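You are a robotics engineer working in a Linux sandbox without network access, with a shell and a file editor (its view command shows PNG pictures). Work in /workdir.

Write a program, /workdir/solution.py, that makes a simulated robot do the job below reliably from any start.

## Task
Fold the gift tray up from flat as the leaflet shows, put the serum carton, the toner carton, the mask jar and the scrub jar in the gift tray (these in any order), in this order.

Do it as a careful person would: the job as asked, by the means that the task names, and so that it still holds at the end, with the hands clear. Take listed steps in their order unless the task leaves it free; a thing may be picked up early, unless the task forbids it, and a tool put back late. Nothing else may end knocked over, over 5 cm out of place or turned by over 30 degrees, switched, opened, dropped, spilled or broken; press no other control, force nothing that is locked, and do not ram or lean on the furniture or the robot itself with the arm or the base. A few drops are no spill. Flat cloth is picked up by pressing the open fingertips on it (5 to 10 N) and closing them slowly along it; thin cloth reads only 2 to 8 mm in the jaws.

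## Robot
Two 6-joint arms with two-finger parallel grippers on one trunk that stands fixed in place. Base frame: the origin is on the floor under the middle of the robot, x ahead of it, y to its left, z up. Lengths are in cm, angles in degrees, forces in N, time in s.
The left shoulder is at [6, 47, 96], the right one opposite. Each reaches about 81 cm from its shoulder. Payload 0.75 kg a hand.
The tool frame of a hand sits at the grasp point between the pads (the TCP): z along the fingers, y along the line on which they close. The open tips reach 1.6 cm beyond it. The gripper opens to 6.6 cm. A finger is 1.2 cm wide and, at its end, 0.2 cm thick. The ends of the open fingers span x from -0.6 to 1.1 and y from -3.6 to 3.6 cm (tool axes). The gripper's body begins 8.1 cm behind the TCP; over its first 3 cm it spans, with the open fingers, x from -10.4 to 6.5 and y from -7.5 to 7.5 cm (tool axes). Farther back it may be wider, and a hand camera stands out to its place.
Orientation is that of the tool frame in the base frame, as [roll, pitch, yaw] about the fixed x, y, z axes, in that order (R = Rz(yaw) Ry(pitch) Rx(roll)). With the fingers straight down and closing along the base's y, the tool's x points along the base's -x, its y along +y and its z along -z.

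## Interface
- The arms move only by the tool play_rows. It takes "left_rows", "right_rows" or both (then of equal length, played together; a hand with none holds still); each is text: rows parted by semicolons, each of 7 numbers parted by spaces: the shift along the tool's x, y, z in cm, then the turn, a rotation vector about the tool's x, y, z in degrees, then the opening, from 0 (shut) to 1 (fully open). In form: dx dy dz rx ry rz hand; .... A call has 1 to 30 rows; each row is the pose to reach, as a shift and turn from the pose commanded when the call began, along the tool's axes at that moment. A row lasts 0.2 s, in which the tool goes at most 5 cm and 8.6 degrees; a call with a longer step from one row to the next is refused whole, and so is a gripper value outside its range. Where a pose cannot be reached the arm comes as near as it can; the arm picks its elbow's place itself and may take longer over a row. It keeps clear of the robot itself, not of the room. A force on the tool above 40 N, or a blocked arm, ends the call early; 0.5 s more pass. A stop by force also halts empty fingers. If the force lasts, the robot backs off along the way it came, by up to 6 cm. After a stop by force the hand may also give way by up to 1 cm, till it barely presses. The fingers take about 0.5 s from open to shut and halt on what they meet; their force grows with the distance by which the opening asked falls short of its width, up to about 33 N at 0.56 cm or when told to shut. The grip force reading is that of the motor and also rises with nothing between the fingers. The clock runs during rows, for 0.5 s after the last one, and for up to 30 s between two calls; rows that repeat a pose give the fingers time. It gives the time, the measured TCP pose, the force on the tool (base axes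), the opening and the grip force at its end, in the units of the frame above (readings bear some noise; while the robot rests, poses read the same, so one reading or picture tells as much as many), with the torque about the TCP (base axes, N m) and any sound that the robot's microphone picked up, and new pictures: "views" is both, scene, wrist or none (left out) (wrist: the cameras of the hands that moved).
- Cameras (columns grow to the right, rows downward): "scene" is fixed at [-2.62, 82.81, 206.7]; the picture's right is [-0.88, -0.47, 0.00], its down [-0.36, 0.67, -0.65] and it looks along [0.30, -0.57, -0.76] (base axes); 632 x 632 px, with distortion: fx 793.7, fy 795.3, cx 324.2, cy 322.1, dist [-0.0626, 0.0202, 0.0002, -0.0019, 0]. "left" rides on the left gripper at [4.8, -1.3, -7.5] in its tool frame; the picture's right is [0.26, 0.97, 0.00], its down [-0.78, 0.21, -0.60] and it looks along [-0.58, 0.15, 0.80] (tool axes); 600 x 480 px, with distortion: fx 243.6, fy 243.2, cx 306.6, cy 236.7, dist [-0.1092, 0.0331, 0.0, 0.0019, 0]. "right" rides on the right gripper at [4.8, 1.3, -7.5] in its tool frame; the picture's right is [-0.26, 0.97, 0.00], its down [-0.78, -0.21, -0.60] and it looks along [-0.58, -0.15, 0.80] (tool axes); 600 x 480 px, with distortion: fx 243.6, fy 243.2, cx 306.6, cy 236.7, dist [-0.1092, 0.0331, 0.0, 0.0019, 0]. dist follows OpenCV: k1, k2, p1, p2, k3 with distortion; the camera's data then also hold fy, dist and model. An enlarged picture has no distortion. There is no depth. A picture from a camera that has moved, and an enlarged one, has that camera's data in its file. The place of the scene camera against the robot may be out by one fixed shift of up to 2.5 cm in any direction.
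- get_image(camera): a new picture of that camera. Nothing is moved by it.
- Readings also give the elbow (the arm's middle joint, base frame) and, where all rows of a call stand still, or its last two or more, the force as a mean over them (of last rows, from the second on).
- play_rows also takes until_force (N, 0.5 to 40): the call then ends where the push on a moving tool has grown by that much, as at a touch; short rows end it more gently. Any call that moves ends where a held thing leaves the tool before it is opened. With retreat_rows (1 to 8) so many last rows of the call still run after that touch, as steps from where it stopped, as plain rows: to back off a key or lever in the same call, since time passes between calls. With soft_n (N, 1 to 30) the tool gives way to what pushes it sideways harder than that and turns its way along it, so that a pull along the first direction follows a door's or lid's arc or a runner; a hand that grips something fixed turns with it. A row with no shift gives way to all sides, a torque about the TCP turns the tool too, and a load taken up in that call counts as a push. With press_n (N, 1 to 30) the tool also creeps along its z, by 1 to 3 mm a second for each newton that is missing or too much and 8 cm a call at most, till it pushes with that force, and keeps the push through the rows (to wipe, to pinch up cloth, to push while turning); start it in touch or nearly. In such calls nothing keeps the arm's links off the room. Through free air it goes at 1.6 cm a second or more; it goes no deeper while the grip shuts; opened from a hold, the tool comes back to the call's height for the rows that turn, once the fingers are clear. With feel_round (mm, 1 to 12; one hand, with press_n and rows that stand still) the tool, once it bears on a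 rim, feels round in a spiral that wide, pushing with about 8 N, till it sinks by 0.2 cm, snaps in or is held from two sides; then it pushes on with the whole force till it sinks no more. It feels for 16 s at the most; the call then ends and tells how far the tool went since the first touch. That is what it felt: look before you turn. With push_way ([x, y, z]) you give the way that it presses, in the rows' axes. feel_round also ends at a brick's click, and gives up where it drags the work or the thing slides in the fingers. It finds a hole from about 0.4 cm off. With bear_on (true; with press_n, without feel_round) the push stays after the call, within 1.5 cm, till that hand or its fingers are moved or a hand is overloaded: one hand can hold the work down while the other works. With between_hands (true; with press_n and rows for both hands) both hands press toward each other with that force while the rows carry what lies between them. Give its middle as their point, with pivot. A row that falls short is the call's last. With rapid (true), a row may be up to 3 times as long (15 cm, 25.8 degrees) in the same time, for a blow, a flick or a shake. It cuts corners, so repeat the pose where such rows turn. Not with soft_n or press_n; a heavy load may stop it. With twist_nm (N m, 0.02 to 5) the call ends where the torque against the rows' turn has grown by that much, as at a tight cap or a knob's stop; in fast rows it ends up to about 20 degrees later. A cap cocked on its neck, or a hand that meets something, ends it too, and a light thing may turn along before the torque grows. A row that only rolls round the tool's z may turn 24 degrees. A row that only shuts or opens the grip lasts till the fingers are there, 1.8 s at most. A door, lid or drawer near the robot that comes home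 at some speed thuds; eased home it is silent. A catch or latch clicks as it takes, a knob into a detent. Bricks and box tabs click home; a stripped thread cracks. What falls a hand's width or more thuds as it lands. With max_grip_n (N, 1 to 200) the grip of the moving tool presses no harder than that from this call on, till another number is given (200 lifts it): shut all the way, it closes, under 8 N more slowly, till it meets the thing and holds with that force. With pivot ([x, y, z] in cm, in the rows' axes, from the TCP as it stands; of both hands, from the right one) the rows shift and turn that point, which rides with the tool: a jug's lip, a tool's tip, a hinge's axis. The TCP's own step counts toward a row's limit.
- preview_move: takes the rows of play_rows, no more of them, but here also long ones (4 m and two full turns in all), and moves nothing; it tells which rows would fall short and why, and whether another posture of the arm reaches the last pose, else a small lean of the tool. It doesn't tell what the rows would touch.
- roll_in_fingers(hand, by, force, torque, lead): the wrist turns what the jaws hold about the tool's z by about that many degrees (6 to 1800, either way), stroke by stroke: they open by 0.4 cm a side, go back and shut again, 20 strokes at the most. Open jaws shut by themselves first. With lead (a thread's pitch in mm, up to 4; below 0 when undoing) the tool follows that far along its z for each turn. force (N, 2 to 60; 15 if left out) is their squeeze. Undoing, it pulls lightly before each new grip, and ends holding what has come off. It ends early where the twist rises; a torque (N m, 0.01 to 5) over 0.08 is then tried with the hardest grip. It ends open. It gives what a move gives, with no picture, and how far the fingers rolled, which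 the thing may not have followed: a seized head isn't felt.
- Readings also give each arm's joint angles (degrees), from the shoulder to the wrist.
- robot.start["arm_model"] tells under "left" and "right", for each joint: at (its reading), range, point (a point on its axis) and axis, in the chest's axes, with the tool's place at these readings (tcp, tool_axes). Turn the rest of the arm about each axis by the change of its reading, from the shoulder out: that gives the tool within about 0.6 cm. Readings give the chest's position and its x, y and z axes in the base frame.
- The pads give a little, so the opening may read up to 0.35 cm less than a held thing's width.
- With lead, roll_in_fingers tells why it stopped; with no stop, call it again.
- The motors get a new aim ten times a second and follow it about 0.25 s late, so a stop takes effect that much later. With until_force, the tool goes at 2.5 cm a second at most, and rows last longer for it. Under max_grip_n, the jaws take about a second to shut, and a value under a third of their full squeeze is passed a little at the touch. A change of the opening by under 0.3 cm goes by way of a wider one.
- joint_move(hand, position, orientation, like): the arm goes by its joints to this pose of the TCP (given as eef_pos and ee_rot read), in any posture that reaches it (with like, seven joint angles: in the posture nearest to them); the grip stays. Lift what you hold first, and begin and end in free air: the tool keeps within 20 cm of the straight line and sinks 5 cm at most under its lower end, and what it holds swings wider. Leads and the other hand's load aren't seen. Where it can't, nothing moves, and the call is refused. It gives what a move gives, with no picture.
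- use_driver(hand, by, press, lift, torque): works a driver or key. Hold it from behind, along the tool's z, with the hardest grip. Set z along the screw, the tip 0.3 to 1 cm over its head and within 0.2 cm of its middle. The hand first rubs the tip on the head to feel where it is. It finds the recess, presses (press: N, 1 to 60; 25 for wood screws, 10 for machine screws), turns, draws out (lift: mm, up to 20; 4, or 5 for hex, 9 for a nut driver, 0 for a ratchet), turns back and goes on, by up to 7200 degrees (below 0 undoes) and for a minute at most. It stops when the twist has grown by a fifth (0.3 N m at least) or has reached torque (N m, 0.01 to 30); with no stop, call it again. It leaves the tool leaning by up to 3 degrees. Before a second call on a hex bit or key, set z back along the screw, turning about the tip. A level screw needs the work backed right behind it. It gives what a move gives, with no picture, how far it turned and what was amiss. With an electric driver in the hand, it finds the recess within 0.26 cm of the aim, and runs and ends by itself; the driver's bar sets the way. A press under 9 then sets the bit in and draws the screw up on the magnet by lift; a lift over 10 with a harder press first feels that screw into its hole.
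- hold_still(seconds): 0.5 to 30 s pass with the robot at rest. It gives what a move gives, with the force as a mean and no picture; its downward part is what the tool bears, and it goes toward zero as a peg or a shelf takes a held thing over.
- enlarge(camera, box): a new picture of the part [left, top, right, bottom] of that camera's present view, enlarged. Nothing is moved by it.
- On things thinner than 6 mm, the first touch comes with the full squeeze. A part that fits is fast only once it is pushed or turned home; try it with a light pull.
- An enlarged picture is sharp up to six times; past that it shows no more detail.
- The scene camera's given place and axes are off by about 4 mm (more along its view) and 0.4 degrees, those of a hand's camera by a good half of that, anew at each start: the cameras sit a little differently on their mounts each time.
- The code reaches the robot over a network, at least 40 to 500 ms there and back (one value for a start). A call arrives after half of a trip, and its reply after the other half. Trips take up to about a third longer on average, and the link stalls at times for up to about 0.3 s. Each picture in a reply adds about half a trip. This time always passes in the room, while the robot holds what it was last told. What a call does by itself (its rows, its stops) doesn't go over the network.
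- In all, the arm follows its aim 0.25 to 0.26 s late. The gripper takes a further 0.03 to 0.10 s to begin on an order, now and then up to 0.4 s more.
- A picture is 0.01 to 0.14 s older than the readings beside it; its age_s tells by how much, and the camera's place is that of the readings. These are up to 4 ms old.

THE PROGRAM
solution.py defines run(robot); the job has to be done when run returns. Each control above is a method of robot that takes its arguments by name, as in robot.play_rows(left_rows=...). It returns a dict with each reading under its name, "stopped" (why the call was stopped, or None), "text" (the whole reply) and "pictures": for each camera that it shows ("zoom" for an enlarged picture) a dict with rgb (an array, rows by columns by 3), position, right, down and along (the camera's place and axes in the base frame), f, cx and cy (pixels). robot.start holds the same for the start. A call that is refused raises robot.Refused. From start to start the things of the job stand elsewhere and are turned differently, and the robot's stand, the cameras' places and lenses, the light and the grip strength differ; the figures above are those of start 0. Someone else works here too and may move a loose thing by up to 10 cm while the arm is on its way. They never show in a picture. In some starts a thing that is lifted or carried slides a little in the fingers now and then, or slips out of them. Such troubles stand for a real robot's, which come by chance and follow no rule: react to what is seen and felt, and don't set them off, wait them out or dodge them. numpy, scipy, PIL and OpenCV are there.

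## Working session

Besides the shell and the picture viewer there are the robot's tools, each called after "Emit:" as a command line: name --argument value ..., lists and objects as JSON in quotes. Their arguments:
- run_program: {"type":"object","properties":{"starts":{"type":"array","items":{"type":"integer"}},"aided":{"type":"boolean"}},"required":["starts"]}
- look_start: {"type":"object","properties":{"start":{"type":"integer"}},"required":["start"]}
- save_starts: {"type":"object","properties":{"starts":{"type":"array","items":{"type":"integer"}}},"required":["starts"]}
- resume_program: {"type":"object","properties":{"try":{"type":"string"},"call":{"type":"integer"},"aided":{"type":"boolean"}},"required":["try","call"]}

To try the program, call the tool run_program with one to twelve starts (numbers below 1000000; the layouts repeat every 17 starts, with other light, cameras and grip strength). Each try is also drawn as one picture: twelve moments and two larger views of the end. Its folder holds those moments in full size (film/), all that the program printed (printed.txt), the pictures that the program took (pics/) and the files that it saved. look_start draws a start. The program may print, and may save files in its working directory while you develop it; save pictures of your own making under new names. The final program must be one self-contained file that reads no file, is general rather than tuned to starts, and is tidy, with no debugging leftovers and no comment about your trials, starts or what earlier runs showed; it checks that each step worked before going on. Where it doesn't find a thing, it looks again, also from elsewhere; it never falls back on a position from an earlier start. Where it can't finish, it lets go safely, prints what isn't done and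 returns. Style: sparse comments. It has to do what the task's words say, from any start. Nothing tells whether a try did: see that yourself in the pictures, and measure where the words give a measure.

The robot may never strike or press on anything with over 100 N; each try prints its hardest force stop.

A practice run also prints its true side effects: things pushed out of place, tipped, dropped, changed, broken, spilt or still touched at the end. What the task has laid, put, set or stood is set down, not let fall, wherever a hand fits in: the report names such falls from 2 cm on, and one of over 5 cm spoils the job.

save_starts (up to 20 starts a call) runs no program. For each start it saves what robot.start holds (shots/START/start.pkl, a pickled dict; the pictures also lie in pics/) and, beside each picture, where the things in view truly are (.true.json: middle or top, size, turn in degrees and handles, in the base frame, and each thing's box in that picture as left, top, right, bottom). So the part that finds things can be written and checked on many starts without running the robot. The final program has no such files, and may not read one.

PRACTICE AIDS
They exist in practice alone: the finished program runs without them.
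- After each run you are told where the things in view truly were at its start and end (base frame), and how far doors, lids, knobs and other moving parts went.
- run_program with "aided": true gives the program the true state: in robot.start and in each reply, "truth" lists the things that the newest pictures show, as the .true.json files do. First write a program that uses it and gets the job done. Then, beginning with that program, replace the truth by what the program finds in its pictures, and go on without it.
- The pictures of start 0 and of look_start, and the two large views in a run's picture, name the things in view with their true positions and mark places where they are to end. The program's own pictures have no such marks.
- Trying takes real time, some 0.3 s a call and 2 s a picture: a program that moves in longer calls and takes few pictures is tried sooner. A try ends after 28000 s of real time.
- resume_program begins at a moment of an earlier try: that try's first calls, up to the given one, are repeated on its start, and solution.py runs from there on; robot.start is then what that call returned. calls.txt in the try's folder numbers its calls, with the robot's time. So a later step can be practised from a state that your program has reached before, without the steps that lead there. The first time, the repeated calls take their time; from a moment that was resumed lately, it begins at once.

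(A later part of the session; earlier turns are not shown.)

Emit:
run_program --starts '[7,2,9,12]' --aided true

```text
start 7: the program crashed; ended at 277 s after 147 calls; force stops 1, the hardest at 49 N; side effects: gift tray right side is still touched; gift tray right inner is still touched; picture: runs/056_start7/film.png
truly, at the start (base frame, cm): gift tray middle [38.6, -2.1, 74.9], turned -90.0 degrees; serum carton middle [33.0, 35.6, 76.3], turned 27.0 degrees; gift tray inside top [39.0, -2.1, 75.1], turned -90.0 degrees; toner carton middle [47.7, -38.5, 76.5], turned -43.0 degrees; mask jar middle [48.2, 32.8, 76.8], turned -82.0 degrees; scrub jar middle [52.5, -24.9, 76.8], turned -165.0 degrees; gift tray right outer wall middle [38.7, -17.2, 74.9], turned to 0.0 degrees (shut 90.0, open 0.0); gift tray right wall top middle [38.7, -20.1, 74.9], turned to -0.0 degrees (shut 90.0, open 0.0); gift tray right inner wall middle [38.8, -22.9, 74.9], turned to 0.0 degrees (shut 90.0, open 0.0); gift tray right front ear middle [29.1, -17.6, 74.9], turned to 0.0 degrees (shut 90.0, open 0.0); gift tray right back ear middle [48.3, -17.4, 74.9], turned to 0.0 degrees (shut 90.0, open 0.0); gift tray left front ear middle [28.9, 13.3, 74.9], turned to 0.0 degrees (shut 90.0, open 0.0); gift tray left outer wall middle [38.5, 13.1, 74.9], turned to 0.0 degrees (shut 90.0, open 0.0); gift tray left wall top middle [38.4, 16.0, 74.9], turned to -0.0 degrees (shut 90.0, open 0.0); blue work board middle [40.6, -2.1, 74.4], turned -90.0 degrees; gift tray left inner wall middle [38.4, 18.8, 74.9], turned to -0.0 degrees (shut 90.0, open 0.0)
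truly, at the end (base frame, cm): gift tray middle [40.4, -3.1, 75.9], turned -92.0 degrees; serum carton middle [33.1, 35.6, 76.3], turned 27.0 degrees; gift tray inside top [40.8, -3.1, 76.0], turned -92.0 degrees; toner carton middle [47.8, -38.7, 76.5], turned -43.0 degrees; scrub jar middle [52.6, -24.9, 76.8], turned -165.0 degrees; gift tray right inner wall middle [40.1, -13.7, 80.5], turned to 104.7 degrees (shut 90.0, open 0.0); gift tray right outer wall middle [40.1, -15.7, 79.3], turned to 85.2 degrees (shut 90.0, open 0.0); gift tray right wall top middle [40.1, -15.5, 82.1], turned to 35.9 degrees (shut 90.0, open 0.0); gift tray right back ear middle [44.0, -15.3, 79.1], turned to 89.5 degrees (shut 90.0, open 0.0); gift tray right front ear middle [36.2, -15.1, 79.0], turned to 89.5 degrees (shut 90.0, open 0.0); blue work board middle [40.7, -2.1, 74.4], turned -90.0 degrees; gift tray left back ear middle [44.7, 9.2, 77.5], turned to 88.5 degrees (shut 90.0, open 0.0); gift tray left front ear middle [36.9, 9.3, 77.4], turned to 91.7 degrees (shut 90.0, open 0.0); gift tray left outer wall middle [40.9, 12.0, 75.0], turned to 2.5 degrees (shut 90.0, open 0.0); gift tray back wall middle [47.6, -3.1, 78.4], turned to 90.9 degrees (shut 90.0, open 0.0); gift tray front wall middle [33.4, -2.7, 78.4], turned to 91.6 degrees (shut 90.0, open 0.0)
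truly, parts that move: gift tray right outer wall turns from 90 (shut) to 0 (open) degrees: 0 at the start, 0 to 90.5 on the way, 85.2 at the end; gift tray right wall top turns from 90 (shut) to 0 (open) degrees: -0 at the start, -0 to 58 on the way, 35.9 at the end; gift tray right inner wall turns from 90 (shut) to 0 (open) degrees: 0 at the start, 0 to 131.4 on the way, 104.7 at the end; gift tray right front ear turns from 90 (shut) to 0 (open) degrees: 0 at the start, -78.9 to 163.7 on the way, 89.5 at the end; gift tray right back ear turns from 90 (shut) to 0 (open) degrees: 0 at the start, -78.9 to 163.7 on the way, 89.5 at the end; gift tray left front ear turns from 90 (shut) to 0 (open) degrees: 0 at the start, -78.9 to 170.9 on the way, 91.7 at the end; gift tray left outer wall turns from 90 (shut) to 0 (open) degrees: 0 at the start, 0 to 2.5 on the way, 2.5 at the end; gift tray left wall top turns from 90 (shut) to 0 (open) degrees: -0 at the start, -0 to -0 on the way, -0 at the end
 5.] q5=58 bw=91 fw=92 lbe=89 lfe=92 rbe=90 rfe=90 riw=95 row=87 rwt=52 T40.6,-2.0,-1
[142] roll_over r [ -0.2 -12.2   0.4][-0.2 -9.5  0.3] e[-0.1  0.3 -0.2] F[ 5.  6. -6.] q5=57 bw=91 fw=92 lbe=89 lfe=92 rbe=90 rfe=90 riw=105 row=88 rwt=52 T40.6,-2.0,-1
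[143] roll_over r [ -0.2 -12.1   0.3][-0.2 -9.9  0.2] e[-0.1  0.3 -0.3] F[ 7.  6. -6.] q5=57 bw=91 fw=92 lbe=89 lfe=92 rbe=90 rfe=90 riw=128 row=90 rwt=31 T40.6,-2.0,-1
[144] roll_over r [ -0.2 -12.1   0.3][-0.2 -9.9  0.3] e[-0.2  0.6 -0.3] F[10. 10. -9.] q5=56 bw=91 fw=92 lbe=89 lfe=92 rbe=90 rfe=90 riw=130 row=90 rwt=30 T40.6,-2.0,-1
[145] roll_over r [ -0.2 -12.1   0.3][ -0.2 -10.    0.3] e[-0.2  0.8 -0.3] F[ 9. 10. -9.] q5=55 bw=91 fw=92 lbe=89 lfe=92 rbe=90 rfe=90 riw=131 row=90 rwt=29 T40.6,-2.0,-1
[146] roll_over r [ -0.2 -12.1   0.3][ -0.2 -10.    0.2] e[-0.2  0.7 -0.1] F[4. 5. 7.] q5=54 bw=91 fw=92 lbe=89 lfe=92 rbe=90 rfe=90 riw=131 row=90 rwt=29 T40.6,-2.0,-1
   >> stopped in row 9 (left hand): the force on the tool passed its limit at 49 N (the readings are from after the stop); the commanded pose is now the measured one
[147] roll_over r [ -0.5 -13.2   2.7][-0.5 -9.6  2.7] e[ 0. -0. -0.] F[1. 1. 2.] q5=56 bw=91 fw=92 lbe=88 lfe=92 low=2 rbe=90 rfe=90 riw=105 row=85 rwt=36 T40.4,-3.1,-2
Traceback (most recent call last):
  File "solution.py", line 650, in run
    S.look(); S.fold_end(s)
              ~~~~~~~~~~^^^
  File "solution.py", line 569, in fold_end
    self.roll_over(side)
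    ~~~~~~~~~~~~~~^^^^^^
  File "solution.py", line 531, in roll_over
    self.go(side, [inner(11.6, 0.5, 0, 1.3, rows=3), inner(10.5, 0.8, 0, 3.6, rows=3), inner(10.5, 9, 0, 3.6)])
    ~~~~~~~^^^^^^^^^^^^^^^^^^^^^^^^^^^^^^^^^^^^^^^^^^^^^^^^^^^^^^^^^^^^^^^^^^^^^^^^^^^^^^^^^^^^^^^^^^^^^^^^^^^^
  File "solution.py", line 302, in go
    return self.rig.move({side: ways}, step, **options)
           ~~~~~~~~~~~~~^^^^^^^^^^^^^^^^^^^^^^^^^^^^^^^
  File "solution.py", line 608, in move
    try: return Rig.move(S,ways,step,**o)
                ~~~~~~~~^^^^^^^^^^^^^^^^^
  File "solution.py", line 253, in move
    raise Trouble(stopped)
<run_path>.Trouble: stopped in row 9 (left hand): the force on the tool passed its limit at 49 N (the readings are from after the stop); the commanded pose is now the measured one

start 2: the program ran to its end; ended at 405 s after 238 calls; force stops 0; side effects: none; picture: runs/056_start2/film.png
truly, at the start (base frame, cm): gift tray middle [50.0, 5.8, 74.9], turned -90.0 degrees; serum carton middle [64.5, 36.3, 76.5], turned -25.0 degrees; gift tray inside top [50.4, 5.8, 75.1], turned -90.0 degrees; toner carton middle [62.3, -28.4, 76.5], turned 155.0 degrees; mask jar middle [52.9, 42.6, 76.6], turned 169.0 degrees; scrub jar middle [38.5, -29.7, 76.8], turned 110.0 degrees; gift tray right front ear middle [40.4, -9.6, 74.9], turned to 0.0 degrees (shut 90.0, open 0.0); gift tray left front ear middle [40.4, 21.2, 74.9], turned to 0.0 degrees (shut 90.0, open 0.0); gift tray left outer wall middle [50.0, 20.9, 74.9], turned to 0.0 degrees (shut 90.0, open 0.0); gift tray left wall top middle [50.0, 23.8, 74.9], turned to -0.0 degrees (shut 90.0, open 0.0); gift tray right wall top middle [50.0, -12.2, 74.9], turned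 to -0.0 degrees (shut 90.0, open 0.0); gift tray right inner wall middle [50.0, -15.1, 74.9], turned to -0.0 degrees (shut 90.0, open 0.0); gift tray left inner wall middle [50.0, 26.7, 74.9], turned to -0.0 degrees (shut 90.0, open 0.0); gift tray right outer wall middle [50.0, -9.4, 74.9], turned to 0.0 degrees (shut 90.0, open 0.0); gift tray front wall middle [40.3, 5.8, 74.9], turned to -0.0 degrees (shut 90.0, open 0.0); blue work board middle [52.0, 5.8, 74.4], turned -90.0 degrees
truly, at the end (base frame, cm): gift tray middle [42.5, 6.0, 74.9], turned -84.0 degrees; serum carton middle [64.8, 36.3, 76.5], turned -25.0 degrees; gift tray inside top [42.9, 6.0, 75.1], turned -84.0 degrees; toner carton middle [62.5, -28.4, 76.5], turned 155.0 degrees; mask jar middle [53.0, 42.8, 76.6], turned 171.0 degrees; scrub jar middle [38.7, -29.7, 76.8], turned 110.0 degrees; gift tray right inner wall middle [44.0, -7.6, 80.7], turned to 66.8 degrees (shut 90.0, open 0.0); gift tray right wall top middle [44.2, -9.8, 79.2], turned to 36.0 degrees (shut 90.0, open 0.0); gift tray left back ear middle [45.2, 19.7, 77.3], turned to 69.8 degrees (shut 90.0, open 0.0); gift tray left front ear middle [37.4, 17.7, 77.3], turned to 91.9 degrees (shut 90.0, open 0.0); gift tray right outer wall middle [44.0, -8.2, 76.9], turned to 49.8 degrees (shut 90.0, open 0.0); gift tray right back ear middle [47.7, -5.9, 77.3], turned to 88.5 degrees (shut 90.0, open 0.0); gift tray right front ear middle [40.0, -6.6, 77.3], turned to 89.6 degrees (shut 90.0, open 0.0); gift tray left wall top middle [40.7, 23.9, 75.0], turned to 0.4 degrees (shut 90.0, open 0.0); gift tray left outer wall middle [41.0, 21.1, 75.0], turned to 0.5 degrees (shut 90.0, open 0.0); gift tray left inner wall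 middle [40.4, 26.8, 75.1], turned to 0.2 degrees (shut 90.0, open 0.0)
truly, parts that move: gift tray right front ear turns from 90 (shut) to 0 (open) degrees: 0 at the start, -78.9 to 167.9 on the way, 89.6 at the end; gift tray left front ear turns from 90 (shut) to 0 (open) degrees: 0 at the start, -78.9 to 172 on the way, 91.9 at the end; gift tray left outer wall turns from 90 (shut) to 0 (open) degrees: 0 at the start, 0 to 2 on the way, 0.5 at the end; gift tray left wall top turns from 90 (shut) to 0 (open) degrees: -0 at the start, -0.1 to 0.4 on the way, 0.4 at the end; gift tray right wall top turns from 90 (shut) to 0 (open) degrees: -0 at the start, -0.1 to 68 on the way, 36 at the end; gift tray right inner wall turns from 90 (shut) to 0 (open) degrees: -0 at the start, -0 to 117.1 on the way, 66.8 at the end; gift tray left inner wall turns from 90 (shut) to 0 (open) degrees: -0 at the start, -0 to 0.3 on the way, 0.2 at the end; gift tray right outer wall turns from 90 (shut) to 0 (open) degrees: 0 at the start, 0 to 90.5 on the way, 49.8 at the end
e=88 lfe=91 rbe=89 rfe=90 riw=67 row=50 rwt=36 T42.6,5.9,6
[222] roll_over l [-0.5  8.9  5.7][-0.6 12.7  4.1] e[-0.5 -0.5 -0.3] F[-4.  3.  2.] q5=37 bw=92 fw=92 lbe=88 lfe=91 rbe=89 rfe=90 riw=67 row=50 rwt=36 T42.6,5.9,6
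[223] roll_over l [-0.9  8.5  0.4][-0.9 11.6  0.5] e[-0.8 -0.9 -0. ] F[-8.  6.  8.] q5=54 bw=91 fw=92 lbe=87 lfe=101 rbe=88 rfe=90 riw=67 row=50 rwt=36 T42.6,5.9,6
[224] roll_over l [-0.4  9.2  0.4][-0.4 11.7  0.5] e[-0.4 -0.8 -0. ] F[ 5. -6. -3.] q5=54 bw=91 fw=92 lbe=86 lfe=100 rbe=88 rfe=90 riw=67 row=50 rwt=36 T42.6,5.9,6
[225] roll_over l [-0.3 10.2  0.5][-0.3 11.7  0.6] e[-0.2 -0.4 -0.1] F[ 4. -5. -3.] q5=54 bw=91 fw=92 lbe=86 lfe=100 rbe=88 rfe=90 riw=67 row=50 rwt=36 T42.6,5.9,6
[226] roll_over l [-0.1 10.9  0.5][-0.1 11.7  0.6] e[-0.1 -0.4 -0.1] F[ 6. -5. -3.] q5=53 bw=91 fw=92 lbe=86 lfe=100 rbe=88 rfe=90 riw=67 row=50 rwt=36 T42.6,5.9,6
[227] roll_over l [-0.2 11.3  0.6] e[-0.1 -0.4 -0. ] F[ 4. -3. -1.] q5=52 bw=91 fw=92 lbe=84 lfe=100 rbe=88 rfe=90 riw=67 row=50 rwt=36 T42.6,5.9,6
[228] roll_over l [-0.1 11.3  0.5] e[-0.1 -0.3  0.2] F[-1.  1. 15.] q5=52 bw=91 fw=92 lbe=84 lfe=100 rbe=88 rfe=90 riw=67 row=50 rwt=36 T42.6,5.9,6
[229] roll_over l [ 0.  10.7  8.5][ 0.  14.2  8.5] e[ 0.   0.2 -0.5] F[-1.  0. -4.] q5=61 bw=91 fw=92 lbe=70 lfe=92 rbe=88 rfe=90 riw=67 row=50 rwt=36 T42.6,5.9,6
[230] let_go r [-0.3 -5.8  8.7] e[-0.1 -0.1 -0.3] F[-1. -1. -3.] q5=62 bw=91 fw=92 lbe=70 lfe=92 rbe=88 rfe=90 riw=67 row=50 rwt=36 T42.6,5.9,6
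[231] fold_end r [  0.4 -14.2  12.8] e[ 0.4 -0.2 -0.2] F[ 6.  5. -1.] q5=62 bw=91 fw=92 lbe=70 lfe=92 rbe=88 rfe=90 riw=67 row=50 rwt=36 T42.6,5.9,6
[232] seat_tabs l [ 0.1 11.8  6.3] e[ 0.   0.3 -0.2] F[ 2. -1.  2.] q5=63 bw=91 fw=92 lbe=70 lfe=92 rbe=88 rfe=90 riw=67 row=50 rwt=36 T42.6,5.9,6
[233] seat_tabs l [-0.7 12.2  3.4] e[-0.8  0.6 -1.7] F[ 1. -0.  2.] q5=61 bw=91 fw=92 lbe=70 lfe=92 rbe=88 rfe=90 riw=67 row=50 rwt=36 T42.6,5.9,6
[234] seat_tabs l [-0.1 11.5  8.5] e[-0.1  0.  -0.4] F[-0.  0. -3.] q5=67 bw=91 fw=92 lbe=70 lfe=92 rbe=88 rfe=90 riw=67 row=50 rwt=36 T42.5,6.0,6
[235] look l [-3.4 16.9 19.7][ 3.1 16.9 19.6] e[-0.1 -0.1 -0.3] F[ 5. -5.  1.] q5=68 bw=91 fw=92 lbe=70 lfe=92 rbe=88 rfe=90 riw=67 row=50 rwt=36 T42.5,6.0,6
[235] look r [  3.3 -17.1  20. ][ -3.2 -17.   20. ] e[ 0.1 -0.  -0.1] F[ 4.  2. -0.] q5=80 bw=91 fw=92 lbe=70 lfe=92 rbe=88 rfe=90 riw=67 row=50 rwt=36 T42.5,6.0,6
   >> taken
   >> taken
glance 17 bw=91 fw=92 lbe=70 lfe=92 rbe=88 rfe=90 riw=67 row=50 rwt=36 T42.5,6.0,6

start 9: the program ran to its end; ended at 372 s after 219 calls; force stops 0; side effects: none; picture: runs/056_start9/film.png
truly, at the start (base frame, cm): gift tray middle [40.9, -10.8, 74.9], turned -88.0 degrees; serum carton middle [49.4, 23.9, 76.5], turned 82.0 degrees; gift tray inside top [41.3, -10.8, 75.1], turned -88.0 degrees; toner carton middle [57.3, -13.1, 76.5], turned 77.0 degrees; mask jar middle [27.7, 11.8, 76.8], turned 101.0 degrees; scrub jar middle [28.0, -43.3, 76.8], turned -46.0 degrees; gift tray left front ear middle [30.8, 4.3, 74.9], turned to 0.0 degrees (shut 90.0, open 0.0); gift tray right front ear middle [32.0, -26.6, 74.9], turned to 0.0 degrees (shut 90.0, open 0.0); gift tray right outer wall middle [41.5, -25.9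, 74.9], turned to 0.0 degrees (shut 90.0, open 0.0); gift tray right wall top middle [41.6, -28.8, 74.9], turned to 0.0 degrees (shut 90.0, open 0.0); gift tray right inner wall middle [41.7, -31.6, 74.9], turned to 0.0 degrees (shut 90.0, open 0.0); gift tray front wall middle [31.2, -11.2, 74.9], turned to 0.0 degrees (shut 90.0, open 0.0); gift tray left wall top middle [40.3, 7.2, 74.9], turned to 0.0 degrees (shut 90.0, open 0.0); gift tray left outer wall middle [40.4, 4.4, 74.9], turned to 0.0 degrees (shut 90.0, open 0.0); gift tray left inner wall middle [40.2, 10.1, 74.9], turned to 0.0 degrees (shut 90.0, open 0.0); blue work board middle [42.9, -10.7, 74.4], turned -88.0 degrees
truly, at the end (base frame, cm): gift tray middle [42.7, -11.4, 74.9], turned -95.0 degrees; serum carton middle [49.7, 23.8, 76.5], turned 82.0 degrees; gift tray inside top [43.1, -11.4, 75.1], turned -95.0 degrees; toner carton middle [58.1, -12.8, 76.5], turned 76.0 degrees; mask jar middle [27.9, 11.8, 76.8], turned 101.0 degrees; scrub jar middle [28.2, -43.3, 76.8], turned -46.0 degrees; gift tray left inner wall middle [43.8, 1.7, 80.2], turned to 62.9 degrees (shut 90.0, open 0.0); gift tray left wall top middle [44.0, 4.2, 79.3], turned to 52.2 degrees (shut 90.0, open 0.0); gift tray right wall top middle [41.7, -23.6, 80.0], turned to 92.9 degrees (shut 90.0, open 0.0); gift tray right outer wall middle [41.7, -24.0, 77.5], turned to 89.4 degrees (shut 90.0, open 0.0); gift tray left outer wall middle [43.9, 2.7, 77.0], turned to 51.2 degrees (shut 90.0, open 0.0); gift tray right inner wall middle [41.7, -23.2, 77.5], turned to 86.3 degrees (shut 90.0, open 0.0); gift tray left front ear middle [39.8, 1.0, 77.3], turned to 92.8 degrees (shut 90.0, open 0.0); gift tray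 left back ear middle [53.4, 3.2, 75.7], turned to -1.0 degrees (shut 90.0, open 0.0); gift tray right back ear middle [50.9, -27.5, 75.8], turned to -0.1 degrees (shut 90.0, open 0.0); gift tray front wall middle [35.6, -10.8, 77.5], turned to 91.3 degrees (shut 90.0, open 0.0)
truly, parts that move: gift tray left front ear turns from 90 (shut) to 0 (open) degrees: 0 at the start, -78.9 to 172 on the way, 92.8 at the end; gift tray right front ear turns from 90 (shut) to 0 (open) degrees: 0 at the start, -78.9 to 166.9 on the way, 89.6 at the end; gift tray right outer wall turns from 90 (shut) to 0 (open) degrees: 0 at the start, 0 to 91.2 on the way, 89.4 at the end; gift tray right wall top turns from 90 (shut) to 0 (open) degrees: 0 at the start, -0.2 to 99.3 on the way, 92.9 at the end; gift tray right inner wall turns from 90 (shut) to 0 (open) degrees: 0 at the start, 0 to 110.4 on the way, 86.3 at the end; gift tray front wall turns from 90 (shut) to 0 (open) degrees: 0 at the start, 0 to 161.2 on the way, 91.3 at the end; gift tray left wall top turns from 90 (shut) to 0 (open) degrees: 0 at the start, -0.1 to 99.5 on the way, 52.2 at the end; gift tray left outer wall turns from 90 (shut) to 0 (open) degrees: 0 at the start, -0.1 to 91.2 on the way, 51.2 at the end
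rfe=90 riw=86 row=89 rwt=93 T42.7,-11.3,-4
[204] roll_over l [-0.1  9.2  0.4][-0.2 12.4  0.5] e[-0.1 -0.1 -0.1] F[-5. 11.  7.] q5=70 bw=20 fw=91 lfe=94 liw=54 low=91 lwt=100 rfe=90 riw=86 row=89 rwt=93 T42.7,-11.4,-4
[205] roll_over l [-0.1 10.   0.4][-0.1 12.5  0.5] e[-0.1  0.  -0.1] F[ 6. -9.  2.] q5=69 bw=20 fw=91 lfe=90 liw=84 low=88 lwt=79 rfe=90 riw=86 row=89 rwt=93 T42.7,-11.4,-4
[206] roll_over l [-0.  10.7  0.4][-0.  12.4  0.5] e[-0.   0.2 -0.2] F[ 7. -9. -2.] q5=70 bw=20 fw=91 lfe=90 liw=101 low=90 lwt=71 rfe=90 riw=86 row=89 rwt=93 T42.7,-11.4,-5
[207] roll_over l [ 0.  11.4  0.5][ 0.  12.3  0.5] e[ 0.1  0.2 -0.1] F[ 6. -9. -3.] q5=69 bw=20 fw=91 lfe=90 liw=112 low=90 lwt=68 rfe=90 riw=86 row=89 rwt=93 T42.7,-11.4,-5
[208] roll_over l [ 0.1 11.4  0.5][ 0.1 12.3  0.5] e[ 0.1  0.  -0.1] F[ 8. -9. -0.] q5=67 bw=20 fw=91 lfe=90 liw=112 low=90 lwt=68 rfe=90 riw=86 row=89 rwt=93 T42.7,-11.4,-5
[209] roll_over l [ 0.1 11.4  0.5][ 0.1 12.3  0.5] e[0.1 0.  0.2] F[-3.  4. 11.] q5=66 bw=20 fw=91 lfe=90 liw=112 low=90 lwt=68 rfe=90 riw=86 row=89 rwt=93 T42.7,-11.4,-5
[210] roll_over l [-0.1 10.6  8.8][-0.1 14.2  8.9] e[-0.1  0.1 -0.2] F[ 0. -0. -4.] q5=72 bw=20 fw=91 lfe=90 liw=108 low=90 lwt=70 rfe=90 riw=86 row=89 rwt=93 T42.7,-11.4,-5
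[211] let_go r [-0.3 -5.3  8.8] e[-0.  -0.1 -0.2] F[ 0. -0. -3.] q5=45 bw=20 fw=91 lfe=89 liw=63 low=52 lwt=52 rfe=90 riw=86 row=89 rwt=93 T42.7,-11.4,-5
[212] fold_end r [ -0.  -14.1  13. ] e[-0.  -0.1 -0. ] F[ 5.  2. -1.] q5=51 bw=20 fw=91 lfe=89 liw=63 low=52 lwt=52 rfe=90 riw=86 row=89 rwt=93 T42.7,-11.4,-5
[213] seat_tabs l [-0.1 11.7  5.8] e[-0.   0.2 -0.7] F[ 4. -4.  1.] q5=84 bw=20 fw=91 lfe=89 liw=64 low=51 lwt=53 rfe=90 riw=86 row=89 rwt=93 T42.7,-11.4,-5
[214] seat_tabs l [-0.1 11.6  5.3] e[-0.   0.2  0.1] F[ 4. -2. 22.] q5=83 bw=20 fw=91 lfe=94 liw=70 low=51 lwt=53 rfe=90 riw=86 row=89 rwt=93 T42.7,-11.4,-5
[215] seat_tabs l [-0.2 11.3  9.4] e[-0.2 -0.2  0.4] F[-5.  7. -1.] q5=89 bw=20 fw=91 lfe=93 liw=63 low=51 lwt=52 rfe=90 riw=86 row=89 rwt=93 T42.7,-11.4,-5
[216] look l [-3.1 17.2 19.9][ 3.4 17.2 19.9] e[ 0.2  0.2 -0.1] F[ 8. -7.  1.] q5=86 bw=20 fw=91 lfe=93 liw=63 low=51 lwt=52 rfe=90 riw=86 row=89 rwt=93 T42.7,-11.4,-5
[216] look r [  3.3 -17.1  20. ][ -3.4 -17.1  20. ] e[-0.1 -0.1 -0. ] F[ 0. -0. -4.] q5=68 bw=20 fw=91 lfe=93 liw=63 low=51 lwt=52 rfe=90 riw=86 row=89 rwt=93 T42.7,-11.4,-5
   >> taken
   >> taken
glance 15 bw=20 fw=91 lfe=93 liw=63 low=51 lwt=52 rfe=90 riw=86 row=89 rwt=93 T42.7,-11.4,-5

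start 12: the program crashed; ended at 266 s after 151 calls; force stops 1, the hardest at 40 N; side effects: gift tray right side is still touched; gift tray right roll is still touched; gift tray right inner is still touched; picture: runs/056_start12/film.png
truly, at the start (base frame, cm): gift tray middle [39.4, 7.7, 74.9], turned -89.0 degrees; serum carton middle [57.1, 38.0, 76.5], turned -114.0 degrees; gift tray inside top [39.8, 7.7, 75.1], turned -89.0 degrees; toner carton middle [53.9, -24.5, 76.5], turned -171.0 degrees; mask jar middle [54.9, 24.8, 76.8], turned -25.0 degrees; scrub jar middle [31.9, -29.3, 76.6], turned 155.0 degrees; gift tray left back ear middle [48.6, 23.4, 74.9], turned to 0.0 degrees (shut 90.0, open 0.0); gift tray left wall top middle [39.0, 25.8, 74.9], turned to -0.0 degrees (shut 90.0, open 0.0); gift tray left inner wall middle [38.9, 28.6, 74.9], turned to -0.0 degrees (shut 90.0, open 0.0); gift tray left outer wall middle [39.0, 22.9, 74.9], turned to 0.0 degrees (shut 90.0, open 0.0); gift tray right front ear middle [30.1, -7.9, 74.9], turned to 0.0 degrees (shut 90.0, open 0.0); gift tray left front ear middle [29.5, 22.9, 74.9], turned to 0.0 degrees (shut 90.0, open 0.0); gift tray right inner wall middle [39.8, -13.1, 74.9], turned to -0.0 degrees (shut 90.0, open 0.0); gift tray right wall top middle [39.8, -10.3, 74.9], turned to -0.0 degrees (shut 90.0, open 0.0); gift tray right outer wall middle [39.7, -7.4, 74.9], turned to 0.0 degrees (shut 90.0, open 0.0); gift tray back wall middle [49.1, 7.9, 74.9], turned to -0.0 degrees (shut 90.0, open 0.0)
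truly, at the end (base frame, cm): gift tray middle [40.7, 7.0, 75.7], turned -91.0 degrees; serum carton middle [57.3, 38.0, 76.5], turned -114.0 degrees; gift tray inside top [41.1, 7.0, 75.8], turned -91.0 degrees; toner carton middle [54.0, -24.5, 76.5], turned -171.0 degrees; mask jar middle [55.1, 24.8, 76.8], turned -25.0 degrees; scrub jar middle [32.0, -29.4, 76.6], turned 155.0 degrees; gift tray right outer wall middle [40.4, -5.8, 78.9], turned to 81.6 degrees (shut 90.0, open 0.0); gift tray right inner wall middle [40.4, -3.9, 80.7], turned to 119.4 degrees (shut 90.0, open 0.0); gift tray right wall top middle [40.4, -6.0, 81.7], turned to 8.0 degrees (shut 90.0, open 0.0); gift tray right back ear middle [44.3, -5.2, 78.7], turned to 89.2 degrees (shut 90.0, open 0.0); gift tray right front ear middle [36.5, -5.0, 78.6], turned to 89.4 degrees (shut 90.0, open 0.0); blue work board middle [41.5, 7.8, 74.4], turned -89.0 degrees; gift tray left front ear middle [37.1, 19.5, 77.3], turned to 88.7 degrees (shut 90.0, open 0.0); gift tray left back ear middle [44.9, 19.3, 77.5], turned to 89.6 degrees (shut 90.0, open 0.0); gift tray left outer wall middle [41.1, 22.1, 75.0], turned to 2.9 degrees (shut 90.0, open 0.0); gift tray front wall middle [33.6, 7.3, 78.2], turned to 91.7 degrees (shut 90.0, open 0.0)
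truly, parts that move: gift tray left back ear turns from 90 (shut) to 0 (open) degrees: 0 at the start, -78.9 to 168.2 on the way, 89.6 at the end; gift tray left wall top turns from 90 (shut) to 0 (open) degrees: -0 at the start, -0 to -0 on the way, 0 at the end; gift tray left inner wall turns from 90 (shut) to 0 (open) degrees: -0 at the start, -0 to -0 on the way, -0 at the end; gift tray left outer wall turns from 90 (shut) to 0 (open) degrees: 0 at the start, 0 to 3 on the way, 2.9 at the end; gift tray right front ear turns from 90 (shut) to 0 (open) degrees: 0 at the start, -78.9 to 168.1 on the way, 89.4 at the end; gift tray left front ear turns from 90 (shut) to 0 (open) degrees: 0 at the start, -78.9 to 166.5 on the way, 88.7 at the end; gift tray right inner wall turns from 90 (shut) to 0 (open) degrees: -0 at the start, -0 to 130.1 on the way, 119.4 at the end; gift tray right wall top turns from 90 (shut) to 0 (open) degrees: -0 at the start, -0 to 65.6 on the way, 8 at the end
opped in row 1 (right hand): the held thing left the tool; the commanded pose is now the measured one
[146] roll_over r [ -0.3 -12.7   0.6][-0.3 -9.6  0.4] e[-0.3  0.1 -0. ] F[-4. -3. -3.] q5=73 bw=90 fw=92 lbe=90 lfe=89 rbe=90 rfe=90 riw=127 row=87 rwt=14 T41.1,7.6,1
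[147] roll_over r [ -0.3 -12.7   0.5][-0.3 -9.6  0.4] e[-0.3  0.2 -0.1] F[ 7. 10.  1.] q5=73 bw=90 fw=92 lbe=90 lfe=89 rbe=90 rfe=90 riw=129 row=88 rwt=12 T41.1,7.6,1
[148] roll_over r [ -0.2 -12.7   0.4][-0.2 -9.6  0.3] e[-0.3  0.5 -0.2] F[11. 15.  0.] q5=72 bw=90 fw=92 lbe=90 lfe=89 rbe=90 rfe=90 riw=130 row=88 rwt=12 T41.1,7.6,1
[149] roll_over r [ -0.2 -12.7   0.3][-0.2 -9.7  0.3] e[-0.3  0.6 -0.3] F[13. 15. -1.] q5=70 bw=90 fw=92 lbe=90 lfe=89 rbe=90 rfe=90 riw=130 row=88 rwt=13 T41.1,7.5,1
[150] roll_over r [ -0.2 -12.7   0.3][-0.2 -9.7  0.2] e[-0.3  0.6 -0. ] F[5. 7. 9.] q5=70 bw=90 fw=92 lbe=90 lfe=89 rbe=90 rfe=90 riw=130 row=88 rwt=13 T41.1,7.5,1
   >> stopped in row 9 (right hand): the force on the tool passed its limit at 40 N (the readings are from after the stop); the commanded pose is now the measured one
[151] roll_over r [ -1.3 -13.4   2.4][-1.3 -9.5  2.4] e[0.  0.  0.1] F[4. 3. 0.] q5=72 bw=90 fw=92 lbe=90 lfe=89 low=3 rbe=89 rfe=89 riw=119 row=82 rwt=8 T40.7,7.0,-1
Traceback (most recent call last):
  File "solution.py", line 650, in run
    S.look(); S.fold_end(s)
              ~~~~~~~~~~^^^
  File "solution.py", line 569, in fold_end
    self.roll_over(side)
    ~~~~~~~~~~~~~~^^^^^^
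  File "solution.py", line 531, in roll_over
    self.go(side, [inner(11.6, 0.5, 0, 1.3, rows=3), inner(10.5, 0.8, 0, 3.6, rows=3), inner(10.5, 9, 0, 3.6)])
    ~~~~~~~^^^^^^^^^^^^^^^^^^^^^^^^^^^^^^^^^^^^^^^^^^^^^^^^^^^^^^^^^^^^^^^^^^^^^^^^^^^^^^^^^^^^^^^^^^^^^^^^^^^^
  File "solution.py", line 302, in go
    return self.rig.move({side: ways}, step, **options)
           ~~~~~~~~~~~~~^^^^^^^^^^^^^^^^^^^^^^^^^^^^^^^
  File "solution.py", line 608, in move
    try: return Rig.move(S,ways,step,**o)
                ~~~~~~~~^^^^^^^^^^^^^^^^^
  File "solution.py", line 253, in move
    raise Trouble(stopped)
<run_path>.Trouble: stopped in row 9 (right hand): the force on the tool passed its limit at 40 N (the readings are from after the stop); the commanded pose is now the measured one
```

```bash
cd /workdir; for s in 7 2 9 12; do echo == $s; grep -E "^glance|>> (heard|stopped)" runs/056_start$s/printed.txt | cut -c1-130; done
```

```text
== 7
glance 0  T38.6,-2.1,0
glance 1 bw=22 fw=43 T39.2,-2.1,0
glance 2 bw=22 fw=95 lfe=-44 rfe=-44 T39.3,-2.0,0
glance 3 bw=95 fw=95 lbe=-44 lfe=-44 rbe=-44 rfe=-44 T39.3,-2.1,0
glance 4 bw=95 fw=83 lbe=-44 lfe=-41 rbe=-44 rfe=88 T39.3,-2.0,2
glance 5 bw=84 fw=83 lbe=-40 lfe=-41 rbe=87 rfe=88 T39.8,-2.2,0
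glance 6 bw=84 fw=82 lbe=-40 lfe=92 rbe=87 rfe=88 T40.1,-2.4,-3
glance 7 bw=83 fw=82 lbe=89 lfe=92 rbe=87 rfe=88 T40.5,-2.0,-1
glance 8 bw=92 fw=92 lbe=89 lfe=92 rbe=87 rfe=88 riw=15 rwt=4 T40.6,-2.0,-1
glance 9 bw=91 fw=92 lbe=89 lfe=92 rbe=90 rfe=90 riw=17 row=47 rwt=27 T40.6,-2.0,-1
   >> stopped in row 9 (left hand): the force on the tool passed its limit at 49 N (the readings are from after the stop); the com
== 2
glance 0  T50.0,5.8,0
glance 1  T41.1,5.7,1
glance 2 bw=21 fw=42 T41.6,5.4,2
glance 3 bw=21 fw=95 lfe=-44 rfe=-44 T41.7,5.3,2
glance 4 bw=95 fw=95 lbe=-44 lfe=-44 rbe=-44 rfe=-44 T41.7,5.5,3
glance 5 bw=94 fw=76 lbe=-44 lfe=-44 rbe=-44 rfe=90 T41.9,5.7,4
glance 6 bw=84 fw=77 lbe=-44 lfe=-44 rbe=86 rfe=90 T41.9,5.6,4
glance 7 bw=84 fw=77 lbe=-44 lfe=92 rbe=86 rfe=90 T42.0,5.6,3
glance 8 bw=84 fw=77 lbe=89 lfe=92 rbe=86 rfe=89 T42.4,5.9,5
glance 9 bw=92 fw=92 lbe=89 lfe=92 rbe=86 rfe=89 T42.4,5.8,5
glance 10 bw=92 fw=92 lbe=89 lfe=92 rbe=86 rfe=89 riw=16 rwt=3 T42.4,5.8,5
glance 11 bw=91 fw=92 lbe=89 lfe=92 rbe=90 rfe=90 riw=17 row=47 rwt=29 T42.5,5.8,5
   >> stopped in row 1 (right hand): the held thing left the tool; the commanded pose is now the measured one
   >> stopped in row 2 (right hand): the held thing left the tool; the commanded pose is now the measured one
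glance 12 bw=90 fw=92 lbe=89 lfe=91 rbe=88 rfe=90 riw=67 row=50 rwt=36 T42.5,5.8,5
glance 13 bw=92 fw=92 lbe=88 lfe=91 rbe=89 rfe=90 riw=67 row=50 rwt=36 T42.5,5.9,6
glance 14 bw=92 fw=92 lbe=88 lfe=91 rbe=89 rfe=90 riw=67 row=50 rwt=36 T42.5,6.0,6
glance 15 bw=92 fw=92 lbe=88 lfe=91 rbe=89 rfe=90 riw=67 row=50 rwt=36 T42.5,6.0,6
glance 16 bw=92 fw=92 lbe=88 lfe=91 rbe=89 rfe=90 riw=67 row=50 rwt=36 T42.6,5.9,6
glance 17 bw=91 fw=92 lbe=70 lfe=92 rbe=88 rfe=90 riw=67 row=50 rwt=36 T42.5,6.0,6
== 9
glance 0  T40.9,-10.8,2
glance 1 bw=21 fw=43 T41.4,-10.7,1
glance 2 bw=21 fw=95 lfe=-44 rfe=-44 T41.6,-10.6,1
glance 3 bw=21 fw=95 lfe=-44 rfe=-44 T41.6,-10.7,1
glance 4 bw=21 fw=85 lfe=-44 rfe=90 T41.5,-10.7,1
glance 5 bw=21 fw=85 lfe=-44 rfe=90 T41.7,-10.8,1
glance 6 bw=21 fw=78 lfe=93 rfe=90 T42.2,-11.4,-4
glance 7 bw=20 fw=78 lfe=92 rfe=90 T42.3,-11.3,-4
glance 8 bw=20 fw=92 lfe=92 rfe=90 T42.4,-11.3,-4
glance 9 bw=20 fw=92 lfe=92 rfe=90 riw=9 T42.4,-11.3,-4
glance 10 bw=20 fw=91 lfe=92 rfe=108 riw=12 row=48 rwt=32 T42.5,-11.3,-4
   >> heard: click, click
glance 11 bw=20 fw=91 lfe=92 rfe=90 riw=86 row=89 rwt=93 T42.5,-11.3,-5
glance 12 bw=20 fw=92 lfe=92 rfe=90 riw=86 row=89 rwt=93 T42.6,-11.3,-5
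glance 13 bw=20 fw=92 lfe=92 liw=18 lwt=2 rfe=90 riw=86 row=89 rwt=93 T42.6,-11.4,-5
glance 14 bw=20 fw=91 lfe=110 liw=19 low=48 lwt=30 rfe=90 riw=86 row=89 rwt=93 T42.6,-11.4,-5
glance 15 bw=20 fw=91 lfe=93 liw=63 low=51 lwt=52 rfe=90 riw=86 row=89 rwt=93 T42.7,-11.4,-5
== 12
glance 0  T39.4,7.7,1
glance 1 bw=21 fw=43 T39.9,7.5,3
glance 2 bw=21 fw=95 lfe=-44 rfe=-44 T40.1,7.5,3
glance 3 bw=95 fw=95 lbe=-44 lfe=-44 rbe=-44 rfe=-44 T40.0,7.6,3
glance 4 bw=95 fw=83 lbe=-44 lfe=-37 rbe=-44 rfe=90 T39.8,7.7,6
glance 5 bw=84 fw=83 lbe=-40 lfe=-37 rbe=86 rfe=90 T40.2,7.6,4
glance 6 bw=84 fw=81 lbe=-40 lfe=89 rbe=86 rfe=90 T40.6,7.5,1
glance 7 bw=83 fw=81 lbe=90 lfe=89 rbe=86 rfe=90 T40.9,7.7,2
glance 8 bw=92 fw=92 lbe=90 lfe=89 rbe=86 rfe=90 riw=12 rwt=7 T41.0,7.7,2
glance 9 bw=90 fw=92 lbe=90 lfe=89 rbe=90 rfe=90 riw=14 row=47 rwt=31 T41.0,7.7,2
   >> stopped in row 1 (right hand): the held thing left the tool; the commanded pose is now the measured one
   >> stopped in row 1 (right hand): the held thing left the tool; the commanded pose is now the measured one
   >> stopped in row 1 (right hand): the held thing left the tool; the commanded pose is now the measured one
   >> stopped in row 1 (right hand): the held thing left the tool; the commanded pose is now the measured one
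   >> stopped in row 9 (right hand): the force on the tool passed its limit at 40 N (the readings are from after the stop); the co
```

```bash
cd /workdir; for s in 7 12 9; do echo == $s; W=170 ./pr 056_start$s "raise_flap|roll_over" | sed -e 's/[lrbf][bfw]e*=[-0-9]* //g' | head -14; done
```

```text
== 7
[129] raise_flap r [0.1 -24 2.1][0.1 -18.3 5.4] e[0.1 0.1 0.1] F[1 1 2.] riw=15 rwt=4 T40.6,-2.0,-1
[130] raise_flap r [0.1 -21.3 0.3][0.2 -15.7 3.7] e[0.1 0.5 0.2] F[-4 -3 2.] riw=20 rwt=8 T40.6,-2.0,-1
[131] raise_flap r [-0.2 -19.4 4.2][-0.1 -13.7 7.6] e[-0.1 0.4 -0.1] F[-1 -2 -6.] riw=24 row=23 rwt=12 T40.6,-2.0,-1
[132] raise_flap r [0.1 -13.1 7.2][0.2 -7.4 10.6] e[0.1 0.3 0.1] F[-5 -5 2.] riw=23 row=77 rwt=11 T40.6,-2.0,-1
[133] raise_flap r [-0.2 -9.2 5.6][-0.1 -3.2 8.5] e[-0.2 0.3 0.1] F[-5 -7 5.] riw=34 row=90 rwt=58 T40.6,-2.0,-1
[134] raise_flap r [0.1 -18 12 ][0.1 -12 14.8] e[0.1 0 0 ] F[5 4 -2.] riw=17 row=47 rwt=27 T40.6,-2.0,-1
[138] roll_over r [0 -22 5.6] e[0 -0 0.1] F[1 1 2.] riw=17 row=47 rwt=27 T40.6,-2.0,-1
[139] roll_over r [-0.3 -11.9 7.1] e[-0.3 0.8 0.2] F[-4 -4 2.] riw=17 row=83 rwt=28 T40.6,-2.0,-1
[140] roll_over r [-0.3 -12.7 4.4][-0.3 -8.8 6 ] e[-0.3 0.5 -0 ] F[-5 -5 3.] riw=29 row=90 rwt=54 T40.6,-2.0,-1
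[141] roll_over r [-0.2 -12.2 0.4][-0.2 -8.9 0.3] e[-0.2 0.3 -0.2] F[-4 -7 5.] riw=95 row=87 rwt=52 T40.6,-2.0,-1
[142] roll_over r [-0.2 -12.2 0.4][-0.2 -9.5 0.3] e[-0.1 0.3 -0.2] F[5 6 -6.] riw=105 row=88 rwt=52 T40.6,-2.0,-1
[143] roll_over r [-0.2 -12.1 0.3][-0.2 -9.9 0.2] e[-0.1 0.3 -0.3] F[7 6 -6.] riw=128 row=90 rwt=31 T40.6,-2.0,-1
[144] roll_over r [-0.2 -12.1 0.3][-0.2 -9.9 0.3] e[-0.2 0.6 -0.3] F[10 10 -9.] riw=130 row=90 rwt=30 T40.6,-2.0,-1
[145] roll_over r [-0.2 -12.1 0.3][-0.2 -10 0.3] e[-0.2 0.8 -0.3] F[9 10 -9.] riw=131 row=90 rwt=29 T40.6,-2.0,-1
== 12
[129] raise_flap r [-0.1 -24.1 2.1][-0.1 -18.4 5.4] e[-0.1 -0 0.1] F[0 1 2.] riw=12 rwt=7 T41.0,7.7,2
[130] raise_flap r [-0.2 -21.1 0.3][-0.1 -15.5 3.7] e[-0.1 0.7 0.3] F[-4 -5 1.] riw=16 row=3 rwt=9 T41.0,7.7,2
[131] raise_flap r [-0.4 -19.2 4.1][-0.3 -13.5 7.5] e[-0.4 0.5 -0.1] F[0 -2 -5.] riw=21 row=21 rwt=14 T41.0,7.7,2
[132] raise_flap r [0 -13.2 7.2][0.1 -7.6 10.6] e[0.1 0.1 0.2] F[-5 -8 2.] riw=18 row=78 rwt=12 T41.0,7.7,2
[133] raise_flap r [-0.4 -9.1 5.6][-0.3 -3.2 8.4] e[-0.4 0.3 0 ] F[-6 -9 4.] riw=28 row=90 rwt=66 T41.0,7.7,2
[134] raise_flap r [-0.1 -18.1 11.9][-0.1 -12.1 14.7] e[-0.1 -0.1 -0.1] F[5 4 -2.] riw=14 row=47 rwt=31 T41.0,7.7,2
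[138] roll_over r [-0.2 -22 5.5] e[-0.2 -0 0 ] F[0 1 2.] riw=14 row=47 rwt=31 T41.0,7.7,2
[139] roll_over r [-0.5 -11.9 7.2] e[-0.5 0.8 0.3] F[-5 -6 1.] riw=14 row=83 rwt=33 T41.0,7.7,2
[140] roll_over r [-0.5 -12.6 4.3][-0.5 -8.8 5.9] e[-0.5 0.5 -0.1] F[-4 -7 3.] riw=24 row=90 rwt=62 T41.0,7.7,2
[141] roll_over r [-0.1 -12.5 0.4][-0.1 -9.3 0.3] e[-0 -0.1 -0.1] F[-6 -12 6.] riw=90 row=89 rwt=60 T41.1,7.7,2
[146] roll_over r [-0.3 -12.7 0.6][-0.3 -9.6 0.4] e[-0.3 0.1 -0 ] F[-4 -3 -3.] riw=127 row=87 rwt=14 T41.1,7.6,1
[147] roll_over r [-0.3 -12.7 0.5][-0.3 -9.6 0.4] e[-0.3 0.2 -0.1] F[7 10 1.] riw=129 row=88 rwt=12 T41.1,7.6,1
[148] roll_over r [-0.2 -12.7 0.4][-0.2 -9.6 0.3] e[-0.3 0.5 -0.2] F[11 15 0.] riw=130 row=88 rwt=12 T41.1,7.6,1
[149] roll_over r [-0.2 -12.7 0.3][-0.2 -9.7 0.3] e[-0.3 0.6 -0.3] F[13 15 -1.] riw=130 row=88 rwt=13 T41.1,7.5,1
== 9
[137] raise_flap r [-0 -24.3 2 ][-0 -18.6 5.3] e[-0 -0 -0.] F[1 1 2.] riw=9 T42.4,-11.3,-4
[138] raise_flap r [0.1 -22.1 0.2][0.2 -16.4 3.6] e[0.2 0.4 0.2] F[-5 -3 2.] riw=13 rwt=3 T42.4,-11.3,-4
[139] raise_flap r [-0.1 -19.4 4.5][0.1 -13.8 7.9] e[0 0.4 0.2] F[-0 -3 -5.] riw=23 row=22 rwt=11 T42.5,-11.3,-4
[140] raise_flap r [0 -13.2 7.2][0.1 -7.6 10.6] e[0.1 0.1 0.1] F[-5 -4 2.] riw=16 row=81 rwt=7 T42.5,-11.3,-4
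[141] raise_flap r [-0.1 -9.3 5.6][0 -3.3 8.5] e[-0 0.2 0.1] F[-3 -5 5.] riw=24 row=91 rwt=69 T42.5,-11.3,-4
[142] raise_flap r [-0 -18.1 12 ][-0 -12.1 14.8] e[-0.1 -0.1 0 ] F[5 3 -0.] riw=12 row=48 rwt=32 T42.5,-11.3,-4
[146] roll_over r [0.3 -22 5.6] e[0.3 -0 0.1] F[2 0 2.] riw=12 row=48 rwt=32 T42.5,-11.3,-4
[147] roll_over r [-0.2 -11.9 7.2] e[-0.2 0.8 0.3] F[-6 -3 2.] riw=12 row=85 rwt=34 T42.5,-11.3,-4
[148] roll_over r [-0.2 -12.7 4.4][-0.2 -8.8 6 ] e[-0.2 0.4 -0 ] F[-5 -5 5.] riw=22 row=90 rwt=64 T42.5,-11.3,-5
[149] roll_over r [0.1 -12.9 0.6][0.2 -9.7 0.4] e[0.2 -0.5 0 ] F[-4 -9 7.] riw=54 row=91 rwt=99 T42.5,-11.3,-5
[150] roll_over r [0.2 -12.9 0.5][0.2 -10.3 0.4] e[0.2 -0.4 -0 ] F[3 -0 -3.] riw=66 row=89 rwt=94 T42.5,-11.3,-5
[151] roll_over r [0.2 -12.8 0.5][0.2 -11.5 0.4] e[0.1 -0.8 -0.1] F[1 -10 5.] riw=106 row=91 rwt=69 T42.5,-11.3,-5
[152] roll_over r [0.2 -12.9 0.5][0.2 -12 0.4] e[0.1 -0.7 -0.2] F[4 -2 1.] riw=110 row=90 rwt=70 T42.5,-11.3,-5
[153] roll_over r [0.2 -12.8 0.5][0.2 -12 0.5] e[0.2 -0.6 -0.1] F[3 -2 1.] riw=110 row=90 rwt=70 T42.5,-11.3,-5
```

```bash
cd /workdir; W=170 ./pr 056_start2 "start_flap" | sed -e 's/[lrbf][bfw]e*=[-0-9]* //g' | head -19; W=150 ./pr 056_start9 "fold_wall|crease" | sed -e 's/[lr][bfw]e=[-0-9]* //g' | tail -8
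```

```text
[130] start_flap r [-0 -24.2 2.6][0 -18.3 5.3] e[-0 0.1 0.1] F[2 2 2.] T42.3,5.8,5
[131] start_flap r [-0.2 -24.6 -0 ][-0.2 -18.6 2.7] e[-0.2 -0.3 0.3] F[-5 -4 14.] T42.3,5.8,5
[132] start_flap r [0 -23.2 0 ][0.3 -17.3 2.9] e[0.2 -0.1 0.1] F[-4 -16 10.] T42.3,5.8,5
[133] start_flap r [-0.8 -19.6 4.1][-0.7 -13.8 7.1] e[-0.9 1.6 0.1] F[-1 -1 -4.] T42.4,5.8,5
[134] start_flap r [-0.1 -25.4 9.7][-0.1 -19.4 12.5] e[-0.2 0.1 -0.3] F[-0 0 -4.] T42.4,5.8,5
[138] start_flap r [0.1 -24.3 2.4][0.1 -18.3 5.1] e[0.1 0 -0.1] F[2 1 2.] T42.4,5.8,5
[139] start_flap r [-0.1 -24.5 0 ][-0.1 -18.6 2.7] e[-0.1 -0.2 0.3] F[-2 -2 14.] T42.4,5.8,5
[140] start_flap r [-0 -23.1 0 ][0.2 -17.2 3 ] e[0.1 -0 0.1] F[-6 -16 9.] T42.4,5.8,5
[141] start_flap r [-0 -21 4.3][0.2 -15.1 7.3] e[0.1 0.2 0.3] F[-0 -7 0.] riw=39 rwt=17 T42.4,5.9,5
[142] start_flap r [-0.2 -25.5 9.8][-0.1 -19.5 12.6] e[-0.1 0 -0.2] F[0 0 -3.] riw=16 rwt=3 T42.4,5.8,5
[187] start_flap l [0 18.6 5.3][0 24.6 2.5] e[0 0.3 0 ] F[2 -1 2.] riw=67 row=50 rwt=36 T42.4,5.9,6
[188] start_flap l [0.2 18.8 3.1][0.2 24.7 0.3] e[0.1 0.4 0.6] F[-8 5 23.] riw=67 row=50 rwt=36 T42.4,5.9,6
[189] start_flap l [-0.2 15.5 4.1][-0.3 21.3 1 ] e[-0.1 -1.7 0.8] F[-5 2 2.] riw=67 row=50 rwt=36 T42.4,5.9,6
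[190] start_flap l [-0.2 13.8 7.3][-0.4 19.7 4.3] e[-0.2 -1 -0 ] F[-1 1 -4.] riw=67 row=50 rwt=36 T42.5,5.9,6
[191] start_flap l [-0.3 19.6 12.5][-0.3 25.6 9.7] e[-0.3 0.1 -0.3] F[-1 0 -4.] riw=67 row=50 rwt=36 T42.5,5.9,6
[195] start_flap l [0 18.4 5.2][0 24.4 2.4] e[0 0.1 -0.1] F[1 -1 3.] riw=67 row=50 rwt=36 T42.5,5.9,6
[196] start_flap l [-0 18.6 3.1][-0 24.5 0.4] e[-0 0.2 0.6] F[-9 5 27.] riw=67 row=50 rwt=36 T42.5,5.9,6
[197] start_flap l [-0.1 15.5 4 ][-0.3 21.4 1 ] e[-0 -1.6 0.7] F[-3 2 1.] riw=67 row=50 rwt=36 T42.5,5.9,6
[198] start_flap l [-0.2 13.7 7.3][-0.4 19.6 4.4] e[-0.2 -1.1 0 ] F[-1 2 -4.] riw=67 row=50 rwt=36 T42.5,5.9,6
[32] crease l [-8.9 6.1 7.7] e[0.1 0.1 -0.3] F[2 -3 -3.] bw=21 fw=95 T41.6,-10.6,1
[41] fold_wall r [12.5 -6.2 3.2][6.3 -6.8 4.8] e[-0.2 -0.2 0.7] F[-13 -9 14.] bw=21 fw=95 T41.6,-10.7,1
[42] fold_wall r [10.3 -4.9 1.4][4 -5.6 3.2] e[-1.1 1 0.7] F[5 2 1.] bw=15 fw=95 T41.6,-10.7,1
[43] fold_wall r [4.6 -5.6 3 ][-1.7 -6.2 4.8] e[-1.1 0.4 -0.4] F[8 4 -3.] bw=20 fw=95 T41.6,-10.7,1
[44] fold_wall r [11.8 -6.1 6.8][5.4 -6.7 8.5] e[-0 -0.1 -0.1] F[3 1 -2.] bw=20 fw=95 T41.6,-10.7,1
[45] crease r [12.6 -6 2.5] e[-0.2 -0.1 0.5] F[2 0 10.] bw=20 fw=95 T41.6,-10.7,1
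[47] crease r [0.8 -7 0.4] e[-2.5 -0.8 -1.6] F[4 2 24.] bw=21 fw=95 T41.6,-10.7,1
[48] crease r [8.9 -6.1 8 ] e[-0.1 -0.1 -0 ] F[0 -1 -4.] bw=21 fw=95 T41.6,-10.7,1
```

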